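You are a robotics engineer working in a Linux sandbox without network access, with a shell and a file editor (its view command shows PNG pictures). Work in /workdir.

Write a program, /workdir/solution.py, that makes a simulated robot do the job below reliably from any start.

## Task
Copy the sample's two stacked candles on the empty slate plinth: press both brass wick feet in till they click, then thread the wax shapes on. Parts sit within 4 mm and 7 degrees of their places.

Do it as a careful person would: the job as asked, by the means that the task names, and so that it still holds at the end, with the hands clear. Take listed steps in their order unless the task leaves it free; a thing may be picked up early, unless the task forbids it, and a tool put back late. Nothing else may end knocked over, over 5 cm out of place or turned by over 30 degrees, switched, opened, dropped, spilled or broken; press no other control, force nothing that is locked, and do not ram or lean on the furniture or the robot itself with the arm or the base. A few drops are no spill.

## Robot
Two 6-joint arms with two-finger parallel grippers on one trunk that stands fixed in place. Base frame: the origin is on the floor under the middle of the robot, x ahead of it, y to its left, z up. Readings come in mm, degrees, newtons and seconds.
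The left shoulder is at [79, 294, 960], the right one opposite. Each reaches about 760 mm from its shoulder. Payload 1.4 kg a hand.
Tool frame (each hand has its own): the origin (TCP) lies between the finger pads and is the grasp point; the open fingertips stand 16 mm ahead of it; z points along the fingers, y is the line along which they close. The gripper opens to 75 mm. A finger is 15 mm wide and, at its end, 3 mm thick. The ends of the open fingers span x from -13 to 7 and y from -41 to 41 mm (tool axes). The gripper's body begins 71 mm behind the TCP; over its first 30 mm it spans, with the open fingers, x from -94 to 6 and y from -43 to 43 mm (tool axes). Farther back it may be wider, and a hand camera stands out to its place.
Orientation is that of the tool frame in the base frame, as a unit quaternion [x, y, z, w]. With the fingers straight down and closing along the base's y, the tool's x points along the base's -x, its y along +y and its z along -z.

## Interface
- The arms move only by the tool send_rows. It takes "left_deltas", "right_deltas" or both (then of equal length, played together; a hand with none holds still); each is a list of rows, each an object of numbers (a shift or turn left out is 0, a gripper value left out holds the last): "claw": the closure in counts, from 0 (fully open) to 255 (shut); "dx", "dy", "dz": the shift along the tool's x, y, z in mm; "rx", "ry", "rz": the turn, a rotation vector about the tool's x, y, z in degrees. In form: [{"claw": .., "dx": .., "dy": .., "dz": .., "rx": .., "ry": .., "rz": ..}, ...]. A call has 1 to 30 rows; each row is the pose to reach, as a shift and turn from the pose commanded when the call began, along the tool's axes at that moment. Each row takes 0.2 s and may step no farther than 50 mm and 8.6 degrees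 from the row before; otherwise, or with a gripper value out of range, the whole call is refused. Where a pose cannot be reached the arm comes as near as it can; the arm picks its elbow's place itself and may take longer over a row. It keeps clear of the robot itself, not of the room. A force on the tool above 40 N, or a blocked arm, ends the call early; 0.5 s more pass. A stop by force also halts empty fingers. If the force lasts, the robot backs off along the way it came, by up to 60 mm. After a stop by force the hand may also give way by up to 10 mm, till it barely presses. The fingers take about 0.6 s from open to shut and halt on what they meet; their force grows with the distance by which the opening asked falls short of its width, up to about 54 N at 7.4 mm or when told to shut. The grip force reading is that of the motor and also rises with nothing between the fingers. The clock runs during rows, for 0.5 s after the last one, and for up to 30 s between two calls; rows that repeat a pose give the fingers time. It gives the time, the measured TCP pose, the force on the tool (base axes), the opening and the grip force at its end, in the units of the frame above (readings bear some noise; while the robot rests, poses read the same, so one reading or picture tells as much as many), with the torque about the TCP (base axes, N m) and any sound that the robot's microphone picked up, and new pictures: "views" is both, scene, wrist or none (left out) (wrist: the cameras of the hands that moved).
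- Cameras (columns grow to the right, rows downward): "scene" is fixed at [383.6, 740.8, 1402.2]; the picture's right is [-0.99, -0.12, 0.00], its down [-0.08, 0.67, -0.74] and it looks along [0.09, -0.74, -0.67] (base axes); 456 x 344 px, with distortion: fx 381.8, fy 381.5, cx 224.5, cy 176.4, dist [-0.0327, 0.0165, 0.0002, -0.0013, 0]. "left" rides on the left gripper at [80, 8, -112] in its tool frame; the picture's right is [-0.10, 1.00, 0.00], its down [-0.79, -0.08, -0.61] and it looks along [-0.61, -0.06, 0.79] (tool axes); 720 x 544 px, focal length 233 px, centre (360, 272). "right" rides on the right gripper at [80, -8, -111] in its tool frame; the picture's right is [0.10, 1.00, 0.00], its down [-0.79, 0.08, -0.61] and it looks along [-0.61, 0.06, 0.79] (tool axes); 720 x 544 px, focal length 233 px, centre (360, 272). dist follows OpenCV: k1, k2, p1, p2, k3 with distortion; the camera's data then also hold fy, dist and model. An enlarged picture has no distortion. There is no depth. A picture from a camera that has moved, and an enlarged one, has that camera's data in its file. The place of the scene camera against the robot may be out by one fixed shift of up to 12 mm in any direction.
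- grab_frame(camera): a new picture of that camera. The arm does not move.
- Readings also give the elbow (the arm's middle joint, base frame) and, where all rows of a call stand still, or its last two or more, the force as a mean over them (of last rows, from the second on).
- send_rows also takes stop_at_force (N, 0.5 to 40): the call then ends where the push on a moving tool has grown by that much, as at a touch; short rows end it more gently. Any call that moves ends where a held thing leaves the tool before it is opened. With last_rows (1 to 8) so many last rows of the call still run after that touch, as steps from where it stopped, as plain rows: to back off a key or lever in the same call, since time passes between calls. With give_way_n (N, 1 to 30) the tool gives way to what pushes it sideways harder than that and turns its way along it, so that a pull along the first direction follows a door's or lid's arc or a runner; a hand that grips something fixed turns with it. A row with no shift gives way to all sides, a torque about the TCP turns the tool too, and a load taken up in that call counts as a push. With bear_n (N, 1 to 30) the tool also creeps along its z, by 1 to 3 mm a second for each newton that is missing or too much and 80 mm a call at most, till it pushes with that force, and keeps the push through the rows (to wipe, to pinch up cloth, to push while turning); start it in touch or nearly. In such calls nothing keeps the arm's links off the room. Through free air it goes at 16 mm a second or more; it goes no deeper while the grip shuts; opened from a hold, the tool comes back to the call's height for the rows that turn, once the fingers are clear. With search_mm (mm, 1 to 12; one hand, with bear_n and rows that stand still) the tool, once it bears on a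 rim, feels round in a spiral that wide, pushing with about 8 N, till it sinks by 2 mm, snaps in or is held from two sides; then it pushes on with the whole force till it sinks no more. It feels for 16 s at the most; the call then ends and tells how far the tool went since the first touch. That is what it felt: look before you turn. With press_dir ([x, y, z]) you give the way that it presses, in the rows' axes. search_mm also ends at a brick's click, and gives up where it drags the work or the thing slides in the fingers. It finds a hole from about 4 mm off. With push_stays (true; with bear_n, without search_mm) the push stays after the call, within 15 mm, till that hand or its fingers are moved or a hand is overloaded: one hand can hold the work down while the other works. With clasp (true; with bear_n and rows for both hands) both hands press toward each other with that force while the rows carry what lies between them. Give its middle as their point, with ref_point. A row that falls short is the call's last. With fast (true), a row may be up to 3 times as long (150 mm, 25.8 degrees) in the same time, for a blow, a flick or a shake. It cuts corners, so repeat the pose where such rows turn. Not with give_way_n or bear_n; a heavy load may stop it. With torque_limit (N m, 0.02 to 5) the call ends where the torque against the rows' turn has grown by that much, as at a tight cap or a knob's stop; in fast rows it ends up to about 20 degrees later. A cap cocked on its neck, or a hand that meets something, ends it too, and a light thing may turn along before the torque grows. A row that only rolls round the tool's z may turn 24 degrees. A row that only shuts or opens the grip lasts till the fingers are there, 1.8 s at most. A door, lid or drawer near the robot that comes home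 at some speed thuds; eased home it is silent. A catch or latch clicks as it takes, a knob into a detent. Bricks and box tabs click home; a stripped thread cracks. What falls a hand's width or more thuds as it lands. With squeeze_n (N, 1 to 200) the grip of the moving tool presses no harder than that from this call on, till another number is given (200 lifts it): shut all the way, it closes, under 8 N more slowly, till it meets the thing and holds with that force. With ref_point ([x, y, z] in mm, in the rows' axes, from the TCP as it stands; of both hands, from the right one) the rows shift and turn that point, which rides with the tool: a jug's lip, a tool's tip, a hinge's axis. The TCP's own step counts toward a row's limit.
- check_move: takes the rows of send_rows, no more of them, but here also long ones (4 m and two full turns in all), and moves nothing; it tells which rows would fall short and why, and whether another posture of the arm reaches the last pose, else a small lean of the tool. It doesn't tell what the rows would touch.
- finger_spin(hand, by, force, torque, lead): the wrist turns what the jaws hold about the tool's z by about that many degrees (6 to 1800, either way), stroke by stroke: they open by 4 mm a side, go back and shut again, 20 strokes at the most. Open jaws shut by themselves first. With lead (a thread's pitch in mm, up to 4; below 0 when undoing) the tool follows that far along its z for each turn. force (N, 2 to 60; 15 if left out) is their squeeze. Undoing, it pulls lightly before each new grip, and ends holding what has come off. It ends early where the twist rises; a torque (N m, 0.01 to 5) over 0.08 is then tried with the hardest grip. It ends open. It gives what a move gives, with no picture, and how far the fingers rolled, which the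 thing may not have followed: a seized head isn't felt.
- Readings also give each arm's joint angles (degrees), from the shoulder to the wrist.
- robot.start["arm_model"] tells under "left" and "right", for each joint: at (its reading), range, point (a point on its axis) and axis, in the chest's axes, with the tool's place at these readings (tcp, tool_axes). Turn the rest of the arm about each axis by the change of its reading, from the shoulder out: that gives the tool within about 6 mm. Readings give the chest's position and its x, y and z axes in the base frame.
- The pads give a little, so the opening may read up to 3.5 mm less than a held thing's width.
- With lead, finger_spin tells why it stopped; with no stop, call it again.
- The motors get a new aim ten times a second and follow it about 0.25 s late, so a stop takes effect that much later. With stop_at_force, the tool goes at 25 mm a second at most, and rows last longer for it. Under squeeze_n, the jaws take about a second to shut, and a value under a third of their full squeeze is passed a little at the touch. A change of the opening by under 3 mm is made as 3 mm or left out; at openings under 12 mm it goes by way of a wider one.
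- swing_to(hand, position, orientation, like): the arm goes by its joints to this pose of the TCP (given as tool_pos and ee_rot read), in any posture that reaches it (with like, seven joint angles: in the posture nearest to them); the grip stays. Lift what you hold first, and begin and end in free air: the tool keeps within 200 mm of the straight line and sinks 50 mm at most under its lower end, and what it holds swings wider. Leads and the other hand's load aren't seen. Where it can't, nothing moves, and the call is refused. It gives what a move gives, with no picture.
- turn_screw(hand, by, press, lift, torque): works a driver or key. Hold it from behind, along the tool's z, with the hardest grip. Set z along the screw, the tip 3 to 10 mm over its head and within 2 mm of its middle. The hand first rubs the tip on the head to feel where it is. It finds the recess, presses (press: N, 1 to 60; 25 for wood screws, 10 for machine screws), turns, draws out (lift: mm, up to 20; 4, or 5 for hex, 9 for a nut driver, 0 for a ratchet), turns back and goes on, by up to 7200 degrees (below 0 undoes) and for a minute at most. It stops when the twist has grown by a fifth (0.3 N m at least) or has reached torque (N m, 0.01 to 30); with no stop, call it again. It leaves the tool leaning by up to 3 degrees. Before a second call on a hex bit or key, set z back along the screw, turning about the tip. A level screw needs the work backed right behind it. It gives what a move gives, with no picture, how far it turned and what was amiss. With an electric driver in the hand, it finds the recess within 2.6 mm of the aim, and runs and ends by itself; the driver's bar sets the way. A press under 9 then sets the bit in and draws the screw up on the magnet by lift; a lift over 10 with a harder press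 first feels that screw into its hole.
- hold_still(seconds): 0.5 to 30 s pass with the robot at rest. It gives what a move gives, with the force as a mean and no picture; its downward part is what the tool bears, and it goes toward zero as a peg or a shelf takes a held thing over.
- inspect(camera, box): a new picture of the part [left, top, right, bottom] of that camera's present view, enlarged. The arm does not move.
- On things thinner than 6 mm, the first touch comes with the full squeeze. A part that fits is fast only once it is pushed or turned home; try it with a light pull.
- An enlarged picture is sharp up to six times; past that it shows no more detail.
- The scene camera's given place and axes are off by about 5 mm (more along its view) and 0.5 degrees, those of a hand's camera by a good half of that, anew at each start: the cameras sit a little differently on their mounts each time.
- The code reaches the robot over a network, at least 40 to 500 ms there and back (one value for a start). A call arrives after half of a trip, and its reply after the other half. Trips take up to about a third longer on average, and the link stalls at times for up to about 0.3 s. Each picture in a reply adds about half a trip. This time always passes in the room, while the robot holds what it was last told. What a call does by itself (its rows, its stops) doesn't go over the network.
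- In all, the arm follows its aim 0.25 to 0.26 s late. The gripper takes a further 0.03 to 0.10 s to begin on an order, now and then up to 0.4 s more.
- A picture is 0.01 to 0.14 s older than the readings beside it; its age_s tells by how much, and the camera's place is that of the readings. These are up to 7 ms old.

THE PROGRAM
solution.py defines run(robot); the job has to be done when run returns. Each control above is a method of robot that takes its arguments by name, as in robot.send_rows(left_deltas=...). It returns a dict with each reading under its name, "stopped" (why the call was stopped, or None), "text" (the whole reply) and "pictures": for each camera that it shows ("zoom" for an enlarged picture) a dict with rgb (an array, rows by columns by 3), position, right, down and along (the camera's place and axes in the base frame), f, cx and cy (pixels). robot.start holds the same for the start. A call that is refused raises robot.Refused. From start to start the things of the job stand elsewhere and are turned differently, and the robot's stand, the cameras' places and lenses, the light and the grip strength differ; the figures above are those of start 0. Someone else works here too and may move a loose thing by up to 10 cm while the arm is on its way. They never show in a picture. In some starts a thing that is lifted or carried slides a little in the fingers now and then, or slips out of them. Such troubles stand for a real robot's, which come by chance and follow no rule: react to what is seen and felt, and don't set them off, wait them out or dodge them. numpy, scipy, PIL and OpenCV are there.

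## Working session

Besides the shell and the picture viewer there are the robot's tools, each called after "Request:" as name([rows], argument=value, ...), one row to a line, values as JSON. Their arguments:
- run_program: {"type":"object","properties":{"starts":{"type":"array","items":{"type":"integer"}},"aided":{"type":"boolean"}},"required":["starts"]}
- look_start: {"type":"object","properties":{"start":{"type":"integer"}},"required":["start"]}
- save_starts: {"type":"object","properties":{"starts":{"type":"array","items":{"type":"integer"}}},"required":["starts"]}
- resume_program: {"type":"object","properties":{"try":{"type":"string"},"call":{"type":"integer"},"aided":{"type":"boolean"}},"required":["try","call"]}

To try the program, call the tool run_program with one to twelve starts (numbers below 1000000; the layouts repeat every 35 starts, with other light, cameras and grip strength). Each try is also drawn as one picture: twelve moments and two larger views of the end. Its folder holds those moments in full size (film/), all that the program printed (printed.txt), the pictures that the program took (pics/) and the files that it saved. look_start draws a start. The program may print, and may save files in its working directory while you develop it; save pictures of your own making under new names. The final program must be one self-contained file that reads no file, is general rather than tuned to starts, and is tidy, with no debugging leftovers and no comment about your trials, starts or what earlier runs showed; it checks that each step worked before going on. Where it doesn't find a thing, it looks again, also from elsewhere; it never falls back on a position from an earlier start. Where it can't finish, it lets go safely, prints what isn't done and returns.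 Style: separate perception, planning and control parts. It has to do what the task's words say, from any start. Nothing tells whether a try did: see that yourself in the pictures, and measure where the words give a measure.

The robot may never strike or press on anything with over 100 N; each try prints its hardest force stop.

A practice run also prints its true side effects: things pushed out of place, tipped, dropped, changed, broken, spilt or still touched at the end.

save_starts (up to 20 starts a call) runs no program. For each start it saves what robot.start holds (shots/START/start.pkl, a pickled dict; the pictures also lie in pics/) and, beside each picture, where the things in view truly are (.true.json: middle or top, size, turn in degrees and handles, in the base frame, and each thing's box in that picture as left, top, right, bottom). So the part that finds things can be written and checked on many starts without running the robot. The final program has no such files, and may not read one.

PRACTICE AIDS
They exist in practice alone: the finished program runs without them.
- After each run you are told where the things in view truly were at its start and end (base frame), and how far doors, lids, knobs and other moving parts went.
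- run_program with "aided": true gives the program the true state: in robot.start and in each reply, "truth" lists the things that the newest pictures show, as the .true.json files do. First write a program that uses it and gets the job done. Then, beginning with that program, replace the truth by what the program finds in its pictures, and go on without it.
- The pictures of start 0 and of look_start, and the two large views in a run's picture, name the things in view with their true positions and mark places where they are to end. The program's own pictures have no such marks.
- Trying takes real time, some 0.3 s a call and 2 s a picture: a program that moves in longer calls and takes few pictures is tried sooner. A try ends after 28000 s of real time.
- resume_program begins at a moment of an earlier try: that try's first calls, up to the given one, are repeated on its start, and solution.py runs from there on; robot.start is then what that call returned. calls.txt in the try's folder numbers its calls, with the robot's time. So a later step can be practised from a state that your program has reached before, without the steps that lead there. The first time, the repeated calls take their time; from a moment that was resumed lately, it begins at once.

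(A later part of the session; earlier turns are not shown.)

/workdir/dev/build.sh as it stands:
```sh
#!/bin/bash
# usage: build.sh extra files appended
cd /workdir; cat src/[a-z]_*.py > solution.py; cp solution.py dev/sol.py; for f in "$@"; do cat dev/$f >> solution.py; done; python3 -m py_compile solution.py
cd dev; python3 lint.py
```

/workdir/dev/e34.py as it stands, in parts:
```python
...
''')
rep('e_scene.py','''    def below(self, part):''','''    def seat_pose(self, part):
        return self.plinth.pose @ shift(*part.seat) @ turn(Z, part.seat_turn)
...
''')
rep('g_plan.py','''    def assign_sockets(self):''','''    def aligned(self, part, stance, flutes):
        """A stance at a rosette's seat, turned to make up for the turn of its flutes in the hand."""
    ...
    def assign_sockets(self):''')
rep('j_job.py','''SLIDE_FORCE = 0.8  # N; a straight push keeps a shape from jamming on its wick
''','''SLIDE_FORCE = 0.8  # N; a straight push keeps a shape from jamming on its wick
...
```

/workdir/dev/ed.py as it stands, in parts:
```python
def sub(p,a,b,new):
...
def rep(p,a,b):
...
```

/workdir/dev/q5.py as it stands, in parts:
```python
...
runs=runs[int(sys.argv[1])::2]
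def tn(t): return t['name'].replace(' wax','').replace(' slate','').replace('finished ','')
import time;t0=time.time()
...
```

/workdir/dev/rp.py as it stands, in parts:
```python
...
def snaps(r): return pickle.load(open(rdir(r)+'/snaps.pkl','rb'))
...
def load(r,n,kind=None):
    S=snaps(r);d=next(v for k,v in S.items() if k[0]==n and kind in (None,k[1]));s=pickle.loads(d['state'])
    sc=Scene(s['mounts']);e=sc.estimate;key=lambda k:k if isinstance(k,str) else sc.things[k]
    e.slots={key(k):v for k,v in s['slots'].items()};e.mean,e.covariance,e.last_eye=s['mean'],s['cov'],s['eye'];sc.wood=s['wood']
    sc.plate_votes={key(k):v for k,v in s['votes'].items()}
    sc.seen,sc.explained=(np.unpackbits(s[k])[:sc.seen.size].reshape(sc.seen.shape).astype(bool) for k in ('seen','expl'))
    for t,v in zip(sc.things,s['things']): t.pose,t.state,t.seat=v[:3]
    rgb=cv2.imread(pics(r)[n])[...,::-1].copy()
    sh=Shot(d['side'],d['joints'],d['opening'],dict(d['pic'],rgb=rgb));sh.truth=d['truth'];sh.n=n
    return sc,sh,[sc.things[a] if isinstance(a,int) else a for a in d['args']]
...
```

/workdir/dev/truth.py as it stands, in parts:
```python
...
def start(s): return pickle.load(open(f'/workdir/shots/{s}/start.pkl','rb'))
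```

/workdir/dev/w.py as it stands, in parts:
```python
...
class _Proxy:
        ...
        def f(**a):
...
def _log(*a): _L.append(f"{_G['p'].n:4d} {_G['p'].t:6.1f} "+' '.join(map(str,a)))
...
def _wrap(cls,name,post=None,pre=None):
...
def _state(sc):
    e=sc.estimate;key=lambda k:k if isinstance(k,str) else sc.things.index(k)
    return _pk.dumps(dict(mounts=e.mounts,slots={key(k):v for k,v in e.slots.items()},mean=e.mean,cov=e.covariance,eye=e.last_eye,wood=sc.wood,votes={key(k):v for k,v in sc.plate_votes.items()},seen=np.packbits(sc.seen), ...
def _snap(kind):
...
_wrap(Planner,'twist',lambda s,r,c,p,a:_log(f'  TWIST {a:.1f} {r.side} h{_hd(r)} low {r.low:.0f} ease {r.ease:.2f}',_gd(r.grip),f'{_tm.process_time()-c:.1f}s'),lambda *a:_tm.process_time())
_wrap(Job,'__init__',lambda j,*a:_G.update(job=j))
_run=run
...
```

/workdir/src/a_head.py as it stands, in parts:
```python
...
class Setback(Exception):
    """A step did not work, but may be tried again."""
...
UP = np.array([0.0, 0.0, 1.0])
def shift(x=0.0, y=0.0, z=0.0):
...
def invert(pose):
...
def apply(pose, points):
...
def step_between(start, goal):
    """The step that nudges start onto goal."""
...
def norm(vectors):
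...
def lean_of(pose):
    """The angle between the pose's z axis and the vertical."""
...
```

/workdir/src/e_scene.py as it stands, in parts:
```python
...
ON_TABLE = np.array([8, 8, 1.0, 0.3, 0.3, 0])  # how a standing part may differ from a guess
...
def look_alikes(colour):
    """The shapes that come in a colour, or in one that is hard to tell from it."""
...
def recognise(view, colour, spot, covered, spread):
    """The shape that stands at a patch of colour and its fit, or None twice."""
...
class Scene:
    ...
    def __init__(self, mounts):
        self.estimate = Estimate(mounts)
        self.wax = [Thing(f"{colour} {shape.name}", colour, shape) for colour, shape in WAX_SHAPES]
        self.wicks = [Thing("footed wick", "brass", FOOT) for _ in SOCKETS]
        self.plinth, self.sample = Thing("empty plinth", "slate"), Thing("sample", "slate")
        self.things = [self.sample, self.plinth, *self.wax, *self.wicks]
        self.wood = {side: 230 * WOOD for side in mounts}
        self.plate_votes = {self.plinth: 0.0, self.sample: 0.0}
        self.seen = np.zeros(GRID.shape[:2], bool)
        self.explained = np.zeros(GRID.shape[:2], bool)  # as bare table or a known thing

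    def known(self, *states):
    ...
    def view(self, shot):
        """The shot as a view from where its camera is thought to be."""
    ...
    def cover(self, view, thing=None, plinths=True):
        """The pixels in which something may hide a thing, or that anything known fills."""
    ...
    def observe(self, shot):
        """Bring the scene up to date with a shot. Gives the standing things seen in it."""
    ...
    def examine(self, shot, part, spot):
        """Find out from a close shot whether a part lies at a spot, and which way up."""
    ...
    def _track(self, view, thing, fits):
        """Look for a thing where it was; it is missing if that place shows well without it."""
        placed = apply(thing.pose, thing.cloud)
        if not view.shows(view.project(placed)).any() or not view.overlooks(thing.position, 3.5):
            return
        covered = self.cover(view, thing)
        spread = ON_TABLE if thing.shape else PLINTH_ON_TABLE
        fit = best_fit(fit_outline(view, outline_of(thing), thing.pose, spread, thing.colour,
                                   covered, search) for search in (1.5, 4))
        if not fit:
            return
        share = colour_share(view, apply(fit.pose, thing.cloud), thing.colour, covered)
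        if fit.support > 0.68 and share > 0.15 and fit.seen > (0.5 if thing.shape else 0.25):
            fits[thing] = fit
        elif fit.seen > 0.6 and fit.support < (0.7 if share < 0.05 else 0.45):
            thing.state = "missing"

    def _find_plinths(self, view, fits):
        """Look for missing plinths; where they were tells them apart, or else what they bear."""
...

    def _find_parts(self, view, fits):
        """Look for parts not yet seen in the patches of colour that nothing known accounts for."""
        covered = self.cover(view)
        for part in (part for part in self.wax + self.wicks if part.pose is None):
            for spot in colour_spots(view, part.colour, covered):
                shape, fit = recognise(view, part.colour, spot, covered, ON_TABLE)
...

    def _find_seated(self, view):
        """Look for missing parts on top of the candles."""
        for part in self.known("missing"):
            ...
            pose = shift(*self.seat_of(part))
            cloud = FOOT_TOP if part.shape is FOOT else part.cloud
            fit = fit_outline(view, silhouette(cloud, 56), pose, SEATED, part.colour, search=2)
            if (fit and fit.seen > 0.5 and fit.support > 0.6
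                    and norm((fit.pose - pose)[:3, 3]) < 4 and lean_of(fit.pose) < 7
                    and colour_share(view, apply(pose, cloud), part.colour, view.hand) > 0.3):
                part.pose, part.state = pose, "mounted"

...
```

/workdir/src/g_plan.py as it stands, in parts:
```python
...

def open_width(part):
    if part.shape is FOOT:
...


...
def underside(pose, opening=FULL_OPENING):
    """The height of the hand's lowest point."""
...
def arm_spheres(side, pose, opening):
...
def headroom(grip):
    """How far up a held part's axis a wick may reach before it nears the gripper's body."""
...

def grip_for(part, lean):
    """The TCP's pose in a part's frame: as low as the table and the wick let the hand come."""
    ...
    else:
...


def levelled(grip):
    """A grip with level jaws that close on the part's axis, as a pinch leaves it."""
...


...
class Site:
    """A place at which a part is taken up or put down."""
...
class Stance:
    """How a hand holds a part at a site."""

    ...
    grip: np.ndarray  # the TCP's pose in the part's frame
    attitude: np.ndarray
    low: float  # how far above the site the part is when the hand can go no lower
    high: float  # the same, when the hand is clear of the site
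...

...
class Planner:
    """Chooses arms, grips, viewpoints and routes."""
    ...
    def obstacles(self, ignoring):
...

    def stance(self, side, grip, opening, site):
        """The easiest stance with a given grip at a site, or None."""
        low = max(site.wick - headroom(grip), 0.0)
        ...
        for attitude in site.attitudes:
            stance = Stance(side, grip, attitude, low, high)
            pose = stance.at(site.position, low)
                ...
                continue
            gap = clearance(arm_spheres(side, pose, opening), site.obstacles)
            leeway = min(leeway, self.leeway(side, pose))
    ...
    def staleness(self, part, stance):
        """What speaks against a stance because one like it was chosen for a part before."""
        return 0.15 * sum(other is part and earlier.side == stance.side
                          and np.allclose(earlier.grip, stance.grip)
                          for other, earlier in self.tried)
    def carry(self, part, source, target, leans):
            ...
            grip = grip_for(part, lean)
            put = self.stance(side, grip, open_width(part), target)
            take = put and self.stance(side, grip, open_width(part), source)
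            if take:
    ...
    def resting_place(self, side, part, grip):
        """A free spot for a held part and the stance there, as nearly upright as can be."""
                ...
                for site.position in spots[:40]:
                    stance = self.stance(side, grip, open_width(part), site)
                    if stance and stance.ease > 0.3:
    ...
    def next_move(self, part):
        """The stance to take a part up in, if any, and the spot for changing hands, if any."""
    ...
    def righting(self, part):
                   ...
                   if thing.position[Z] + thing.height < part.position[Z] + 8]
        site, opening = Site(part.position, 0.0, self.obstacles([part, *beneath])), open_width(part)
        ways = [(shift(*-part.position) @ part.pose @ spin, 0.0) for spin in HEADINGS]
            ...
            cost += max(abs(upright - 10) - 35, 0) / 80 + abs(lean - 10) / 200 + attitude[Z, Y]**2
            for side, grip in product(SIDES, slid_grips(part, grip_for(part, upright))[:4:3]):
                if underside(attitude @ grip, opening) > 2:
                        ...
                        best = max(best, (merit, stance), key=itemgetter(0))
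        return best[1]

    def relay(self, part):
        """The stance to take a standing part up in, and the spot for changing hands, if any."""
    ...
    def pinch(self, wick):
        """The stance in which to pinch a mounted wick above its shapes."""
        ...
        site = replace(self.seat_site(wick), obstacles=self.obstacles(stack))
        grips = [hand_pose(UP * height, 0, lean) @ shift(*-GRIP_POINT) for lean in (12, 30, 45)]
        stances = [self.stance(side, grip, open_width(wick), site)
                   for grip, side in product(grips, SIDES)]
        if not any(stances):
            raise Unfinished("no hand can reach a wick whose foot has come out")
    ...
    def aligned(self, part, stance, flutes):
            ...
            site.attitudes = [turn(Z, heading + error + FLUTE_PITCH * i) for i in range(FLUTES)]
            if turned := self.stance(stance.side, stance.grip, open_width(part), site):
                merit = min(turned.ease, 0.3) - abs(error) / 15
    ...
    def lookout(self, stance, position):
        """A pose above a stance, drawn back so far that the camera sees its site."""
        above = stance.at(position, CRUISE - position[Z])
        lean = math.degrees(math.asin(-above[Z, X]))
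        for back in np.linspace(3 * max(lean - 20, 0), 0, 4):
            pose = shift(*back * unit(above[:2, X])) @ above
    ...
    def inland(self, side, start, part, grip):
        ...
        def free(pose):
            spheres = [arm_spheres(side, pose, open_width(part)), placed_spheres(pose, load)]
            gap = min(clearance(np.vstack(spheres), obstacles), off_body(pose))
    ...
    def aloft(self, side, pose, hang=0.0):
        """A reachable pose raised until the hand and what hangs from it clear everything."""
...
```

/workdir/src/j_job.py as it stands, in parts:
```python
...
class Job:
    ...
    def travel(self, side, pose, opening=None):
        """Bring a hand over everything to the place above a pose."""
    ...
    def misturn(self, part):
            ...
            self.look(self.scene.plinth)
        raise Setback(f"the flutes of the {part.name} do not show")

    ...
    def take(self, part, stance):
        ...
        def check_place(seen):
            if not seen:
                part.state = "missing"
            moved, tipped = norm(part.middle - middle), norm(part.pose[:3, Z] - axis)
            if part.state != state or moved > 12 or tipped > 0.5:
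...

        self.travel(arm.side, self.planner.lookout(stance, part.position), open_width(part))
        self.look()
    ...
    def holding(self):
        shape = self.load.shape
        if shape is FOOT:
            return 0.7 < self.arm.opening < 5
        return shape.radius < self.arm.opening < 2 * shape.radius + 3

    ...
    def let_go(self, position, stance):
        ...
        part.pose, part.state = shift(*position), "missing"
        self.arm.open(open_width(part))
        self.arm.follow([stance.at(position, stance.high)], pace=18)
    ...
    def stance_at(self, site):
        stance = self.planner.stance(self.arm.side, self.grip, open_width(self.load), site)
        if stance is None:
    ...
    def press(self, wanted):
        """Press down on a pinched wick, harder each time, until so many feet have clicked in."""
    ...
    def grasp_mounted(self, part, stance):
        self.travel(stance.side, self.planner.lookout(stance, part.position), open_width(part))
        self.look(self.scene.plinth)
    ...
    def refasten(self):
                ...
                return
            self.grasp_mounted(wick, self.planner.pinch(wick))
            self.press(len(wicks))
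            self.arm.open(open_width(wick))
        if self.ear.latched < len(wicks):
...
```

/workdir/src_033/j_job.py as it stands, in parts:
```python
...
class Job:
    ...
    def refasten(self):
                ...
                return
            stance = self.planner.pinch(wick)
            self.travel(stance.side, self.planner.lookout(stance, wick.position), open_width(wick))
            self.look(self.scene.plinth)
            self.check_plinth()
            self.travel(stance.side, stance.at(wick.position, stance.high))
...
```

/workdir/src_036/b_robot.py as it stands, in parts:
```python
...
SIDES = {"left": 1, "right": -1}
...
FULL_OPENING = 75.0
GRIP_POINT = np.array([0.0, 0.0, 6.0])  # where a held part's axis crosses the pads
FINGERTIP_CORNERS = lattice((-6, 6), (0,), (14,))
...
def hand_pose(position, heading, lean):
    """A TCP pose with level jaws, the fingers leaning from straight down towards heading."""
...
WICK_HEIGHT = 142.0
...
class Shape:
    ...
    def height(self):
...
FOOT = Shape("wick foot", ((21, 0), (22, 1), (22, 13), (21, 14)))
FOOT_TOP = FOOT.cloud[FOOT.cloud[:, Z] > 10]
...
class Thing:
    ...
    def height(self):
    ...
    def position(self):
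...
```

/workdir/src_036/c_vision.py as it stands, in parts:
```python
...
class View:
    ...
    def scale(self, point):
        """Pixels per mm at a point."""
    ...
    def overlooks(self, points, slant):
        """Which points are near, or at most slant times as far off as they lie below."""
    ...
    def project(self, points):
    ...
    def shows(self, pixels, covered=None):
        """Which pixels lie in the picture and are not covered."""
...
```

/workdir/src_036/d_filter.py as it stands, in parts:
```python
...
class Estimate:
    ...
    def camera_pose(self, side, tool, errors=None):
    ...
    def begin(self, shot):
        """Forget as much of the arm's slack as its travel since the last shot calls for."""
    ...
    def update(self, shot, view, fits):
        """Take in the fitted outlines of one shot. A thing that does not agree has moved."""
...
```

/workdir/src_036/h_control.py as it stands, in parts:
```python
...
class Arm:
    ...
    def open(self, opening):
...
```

View /workdir/a.png

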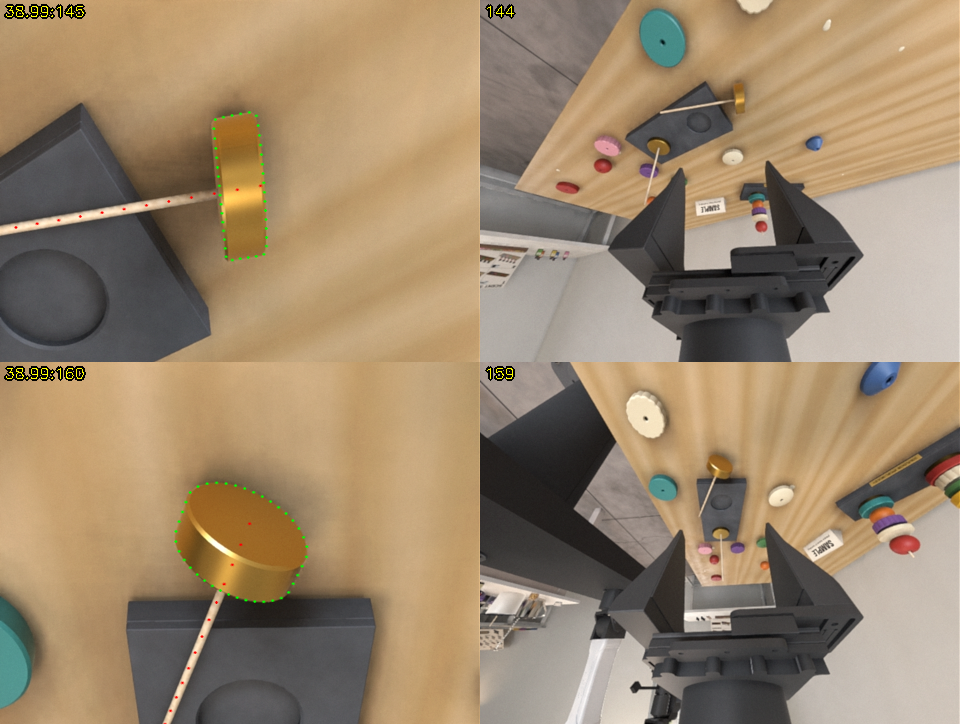

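```bash
cd /workdir && cp -r src src_038 && cat dev/ed.py && cd dev && cat > e1.py <<'E'
from ed import *
# perception
rep('e_scene.py','''        self.plate_votes = {self.plinth: 0.0, self.sample: 0.0}
''','''        self.plate_votes = {self.plinth: 0.0, self.sample: 0.0}
        self.shape_votes = {part: 0.0 for part in self.wax + self.wicks}
''')
rep('e_scene.py','''        covered = self.cover(view, thing)
        spread = ON_TABLE''','''        covered = self.cover(view, thing)
        if thing.shape and self._mistaken(view, thing, covered):
            thing.state = "missing"
            return
        spread = ON_TABLE''')
rep('e_scene.py','''    def _find_plinths(self, view, fits):''','''    def _mistaken(self, view, part, covered):
        """Whether the views so far, the close ones above all, show a part to be a look-alike."""
        shape, _ = recognise(view, part.colour, part.position, covered, ON_TABLE)
        vote = 0 if shape is None else 1 if shape is part.shape else -1
        votes = self.shape_votes[part] + vote * view.scale(part.position)**2
        self.shape_votes[part] = max(votes, 0.0)
        return votes < 0

    def _find_plinths(self, view, fits):''')
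rep('e_scene.py','''        """Look for parts not yet seen in the patches of colour that nothing known accounts for."""
        covered = self.cover(view)
        for part in (part for part in self.wax + self.wicks if part.pose is None):
            for spot''','''        """Look for parts not yet made out in the patches of colour that nothing accounts for."""
        covered = self.cover(view)
        for part, votes in self.shape_votes.items():
            if votes or part.state != "missing":
                continue
            for spot''')
rep('e_scene.py','''        """Look for missing parts on top of the candles."""''','''        """Look on top of the candles for parts that were last known to be over them."""''')
rep('e_scene.py','''            cloud = FOOT_TOP if part.shape is FOOT else part.cloud
''','''            if norm((pose - part.pose)[:2, 3]) > 30:
                continue
            cloud = FOOT_TOP if part.shape is FOOT else part.cloud
''')
rep('e_scene.py','''part.colour, view.hand) > 0.3):
                part.pose, part.state = pose, "mounted"''','''part.colour, view.hand) > 0.65):
                part.pose, part.state = pose, "mounted"''')
# planning
sub('g_plan.py','def open_width(part):','@cache','''def pinches(part, grip):
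    """Whether a grip is on a wick, and not round a shape or a foot."""
    return part.shape is FOOT and grip[Z, 3] > 2 * FOOT.height


def open_width(part, grip):
    if pinches(part, grip):
        return 26.0 if part.state == "fallen" else 50.0
    return min(2 * part.shape.radius + 18, FULL_OPENING)


''')
sub('g_plan.py','def grip_for(part, lean):','def levelled','''def grip_at(height, lean):
    """The TCP's pose in the frame of a part that is held at a height."""
    return hand_pose(UP * height, 0, lean) @ shift(*-GRIP_POINT)


def lowest_grip(lean):
    return grip_at(max(3 - apply(grip_at(0, lean), FINGERTIP_CORNERS)[:, Z].min(), 9), lean)


def grip_for(part, lean):
    """The grip on a shape or a wick: as low as the table and the wick let the hand come."""
    if part.shape is not FOOT:
        return lowest_grip(lean)
    grip = grip_at(0, lean)
    return grip_at(min(max(WICK_HEIGHT - headroom(grip), 40 - underside(grip)), 85), lean)


def righting_grips(part, lean):
    """The grips by which a fallen part can be taken, each with what speaks against it."""
    yield grip_for(part, lean), 0.0
    if part.shape is FOOT:
        yield shift(z=27) @ grip_for(part, lean), 0.0
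        if lean > 42:  # the wick then passes by the camera
            yield lowest_grip(lean), 0.6


''')
rep('g_plan.py','''    attitude: np.ndarray
    low:''','''    opening: float  # of the fingers, before and after they hold the part
    attitude: np.ndarray
    low:''')
rep('g_plan.py','''    def stance(self, side, grip, opening, site):
        """The easiest stance with a given grip at a site, or None."""''','''    def stance(self, side, part, grip, site):
        """The easiest stance with a given grip on a part at a site, or None."""''')
rep('g_plan.py','Stance(side, grip, attitude, low, high)','Stance(side, grip, open_width(part, grip), attitude, low, high)')
rep('g_plan.py','arm_spheres(side, pose, opening), site.obstacles','arm_spheres(side, pose, stance.opening), site.obstacles')
rep('g_plan.py','np.allclose(earlier.grip, stance.grip)','norm(step_between(earlier.grip, stance.grip)) < 3')
rep('g_plan.py','self.stance(side, grip, open_width(part), target)','self.stance(side, part, grip, target)')
rep('g_plan.py','self.stance(side, grip, open_width(part), source)','self.stance(side, part, grip, source)')
rep('g_plan.py','stance = self.stance(side, grip, open_width(part), site)','stance = self.stance(side, part, grip, site)')
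rep('g_plan.py','site, opening = Site(part.position, 0.0, self.obstacles([part, *beneath])), open_width(part)','site = Site(part.position, 0.0, self.obstacles([part, *beneath]))')
sub('g_plan.py','            for side, grip in product(SIDES, slid_grips','        return best[1]\n\n    def relay','''            for side, (grip, drawback) in product(SIDES, righting_grips(part, upright)):
                if underside(attitude @ grip, open_width(part, grip)) < 2:
                    continue
                if stance := self.stance(side, part, grip, site):
                    merit = min(stance.ease, 0.6) - cost - drawback - self.staleness(part, stance)
                    best = max(best, (merit, stance), key=itemgetter(0))
''')
sub('g_plan.py','        grips = [hand_pose(UP * height','        if not any(stances)','''        stances = [self.stance(side, wick, grip_at(height, lean), site)
                   for lean, side in product((12, 30, 45), SIDES)]
''')
rep('g_plan.py','self.stance(stance.side, stance.grip, open_width(part), site)','self.stance(stance.side, part, stance.grip, site)')
rep('g_plan.py','''        lean = math.degrees(math.asin(-above[Z, X]))
''','''        above[:2, 3] = position[:2]
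        lean = math.degrees(math.asin(-above[Z, X]))
''')
rep('g_plan.py','arm_spheres(side, pose, open_width(part)), placed','arm_spheres(side, pose, open_width(part, grip)), placed')
# job
rep('j_job.py','self.travel(arm.side, self.planner.lookout(stance, part.position), open_width(part))','self.travel(arm.side, self.planner.lookout(stance, part.position), stance.opening)')
rep('j_job.py','''        shape = self.load.shape
        if shape is FOOT:
            return 0.7 < self.arm.opening < 5
        return shape.radius < self.arm.opening < 2 * shape.radius + 3''','''        if pinches(self.load, self.grip):
            return 0.7 < self.arm.opening < 5
        return self.load.shape.radius < self.arm.opening < 2 * self.load.shape.radius + 3''')
rep('j_job.py','self.arm.open(open_width(part))','self.arm.open(stance.opening)')
rep('j_job.py','self.planner.stance(self.arm.side, self.grip, open_width(self.load), site)','self.planner.stance(self.arm.side, self.load, self.grip, site)')
rep('j_job.py','self.travel(stance.side, self.planner.lookout(stance, part.position), open_width(part))','self.travel(stance.side, self.planner.lookout(stance, part.position), stance.opening)')
rep('j_job.py','''            self.grasp_mounted(wick, self.planner.pinch(wick))
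            self.press(len(wicks))
            self.arm.open(open_width(wick))''','''            stance = self.planner.pinch(wick)
            self.grasp_mounted(wick, stance)
            self.press(len(wicks))
            self.arm.open(stance.opening)''')
rep('j_job.py','''        raise Setback(f"the flutes of''','''        part.state = "missing"
        raise Setback(f"the flutes of''')
E
python3 e1.py && ./build.sh w.py d.py; grep -n "open_width" ../src/*.py
```

```text
def sub(p,a,b,new):
    p='/workdir/src/'+p;s=open(p).read();assert s.count(a)==1,(p,a,s.count(a));i=s.index(a);j=s.index(b,i) if b else len(s);open(p,'w').write(s[:i]+new+s[j:])
def rep(p,a,b):
    p='/workdir/src/'+p;s=open(p).read();assert s.count(a)==1,(p,a,s.count(a));open(p,'w').write(s.replace(a,b))
../src/g_plan.py:28:def open_width(part, grip):
../src/g_plan.py:250:            stance = Stance(side, grip, open_width(part, grip), attitude, low, high)
../src/g_plan.py:327:                if underside(attitude @ grip, open_width(part, grip)) < 2:
../src/g_plan.py:443:            spheres = [arm_spheres(side, pose, open_width(part, grip)), placed_spheres(pose, load)]
```

```bash
cd /workdir/dev && python3 - <<'E'
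s=open('w.py').read()
s=s.replace("seen=np.packbits(sc.seen)","svotes={key(k):v for k,v in sc.shape_votes.items()},seen=np.packbits(sc.seen)")
s=s.replace("_wrap(Job,'__init__'","_wrap(Scene,'_mistaken',lambda s,r,c,v,p,*a:r and _log('  MISTAKEN',p.name,p.position))\n_wrap(Job,'__init__'")
open('w.py','w').write(s)
s=open('rp.py').read()
s=s.replace("    sc.seen,sc.explained=","    sc.shape_votes.update({key(k):v for k,v in s.get('svotes',{}).items()})\n    sc.seen,sc.explained=")
open('rp.py','w').write(s)
E
cat > q8.py <<'E'
from rp import *
import sol,time
runs=[os.path.basename(os.path.dirname(d)) for d in sorted(glob.glob('/workdir/runs/03[3-8]_*/snaps.pkl'))][::-1]
runs=runs[int(sys.argv[1])::2];t0=time.time();N=0;V=[0,0,0]
for d in runs:
    if time.time()-t0>480: break
    r=f"{int(d[:3])}.{d.split('start')[1]}";S=snaps(r);votes=[0.]*13;N+=1
    for k in sorted(k for k in S if k[1]=='observe'):
        sc,sh,a=load(r,k[0],'observe');sc.estimate.begin(sh);v=sc.view(sh)
        sc.shape_votes=dict(zip(sc.shape_votes,votes))
        for t in sc.known('standing'):
            if t.shape and len(look_alikes(t.colour))>1 and v.shows(v.project(apply(t.pose,t.cloud))).any() and v.overlooks(t.position,3.5):
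                b=sc.shape_votes[t];m=sc._mistaken(v,t,sc.cover(v,t));c=sc.shape_votes[t]-b
                V[0 if m or c<0 else 1 if c==0 else 2]+=1
                if (m or c<-1.5) and (r!='38.94' or k[0]<14): print(r,k[0],t.name,'FORGET' if m else 'against',round(b,2),round(v.scale(t.position),2))
        votes=list(sc.shape_votes.values())
print(N,V)
E
export OMP_NUM_THREADS=1; (python3 q8.py 0 & python3 q8.py 1; wait)
```

```text
38.97 10 cream saucer FORGET 0.42 0.74
35.133 6 cream saucer FORGET 0.0 0.63
22 [9, 984, 1762]
38.94 10 cream rosette FORGET 0.0 0.69
38.94 12 cream rosette FORGET 0.0 0.86
35.124 183 cream saucer against 4.76 1.24
23 [56, 970, 1995]
```

```bash
cd /workdir/dev && cat > q9.py <<'E'
from rp import *
import sol,time
runs=[os.path.basename(os.path.dirname(d)) for d in sorted(glob.glob('/workdir/runs/03[1-8]_*/snaps.pkl'))][::-1]
runs=runs[int(sys.argv[1])::2];t0=time.time();N=0
def tn(t): return t['name'].replace(' wax','').replace(' slate','').replace('finished ','')
for d in runs:
    if time.time()-t0>520: break
    r=f"{int(d[:3])}.{d.split('start')[1]}";S=snaps(r);N+=1
    last=min([k[0] for k in S if k[1]=='read'] or [33])
    ks=sorted(k for k in S if k[1]=='observe' and k[0]<=last)
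    sc=load(r,ks[0][0],'observe')[0];T={}
    for k in ks:
        sh=load(r,k[0],'observe')[1];sc.observe(sh)
        for t in sh.truth or []: T.setdefault(tn(t),set()).add(tuple(t['centre'][:2]))
    for p in sc.wax+sc.wicks:
        if p.state!='standing' or min(norm(np.array(c)-p.position[:2]) for c in T[p.name])>25: print(r,p.name,p.state,p.pose is not None and p.position,T[p.name])
    v=[round(sc.shape_votes[p],1) for p in sc.wax if p.colour=='cream']
    if min(v)<1: print(r,v)
print(N)
E
export OMP_NUM_THREADS=1; (python3 q9.py 0 & python3 q9.py 1; wait)
cat > q10.py <<'E'
from rp import *
for r,n in [a.split(':') for a in sys.argv[1:]]:
    sc,sh,(p,spot)=load(r,int(n),'examine');sc.examine(sh,p,spot);pl=Planner(sc)
    for i in range(2):
        s,_=pl.next_move(p)
        if not s: print(r,n,None);break
        l=levelled(s.grip);print(r,n,s.side,'lean',round(math.degrees(math.atan2(-l[2,0],-l[2,2]))),'z',s.grip[2,3].round(),'open',s.opening,'ease',round(s.ease,2))
        lo=pl.aloft(s.side,pl.lookout(s,p.position));c=apply(invert(sc.estimate.camera_pose(s.side,lo)),p.middle);print('   px',c[:2]/c[2]*233+(360,272))
        st=p.state;p.state='held';pos,rs=pl.resting_place(s.side,p,s.grip);p.state=st;print('   rest',pos,lean_of(rs.attitude))
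E
python3 q10.py 38.99:145 38.99:160 38.96:125
```

```text
38.100 [np.float64(0.5), np.float64(1.5)]
31.57 [np.float64(1.9), np.float64(0.7)]
34
35.87 [np.float64(0.8), np.float64(1.7)]
31.52 [np.float64(0.7), np.float64(1.8)]
35
38.99 145 left lean 92 z 9.0 open 62 ease 0.49
   px [312.59262887 181.32847408]
   rest [490.  50. 740.] 36.0
38.99 145 left lean 101 z 8.0 open 62 ease 0.5
   px [306.66405548 156.08226069]
   rest [490.  50. 740.] 48.0
38.99 160 left lean 90 z 9.0 open 62 ease 0.47
   px [309.74742714 181.88574021]
   rest [490.  50. 740.] 36.0
38.99 160 left lean 99 z 8.0 open 62 ease 0.46
   px [303.63502505 156.77126664]
   rest [490.  50. 740.] 42.0
38.96 125 right lean 126 z 81.0 open 26.0 ease 0.99
   px [375.75352558 107.36667398]
   rest [530. -70. 740.] 54.0
38.96 125 right lean 126 z 108.0 open 26.0 ease 0.99
   px [375.74390515 107.4634538 ]
   rest [530. -70. 740.] 42.0
```

```bash
cd /workdir/dev && cat > f.py <<'E'

def righting_grips(part,lean,f=righting_grips):
    odd=round(_G['p'].start['pictures']['left']['f']*1000)%3
    for g,c in f(part,lean): yield g,(-1 if c and odd else c)
E
./build.sh w.py d.py f.py
```

```text
(no output)
```

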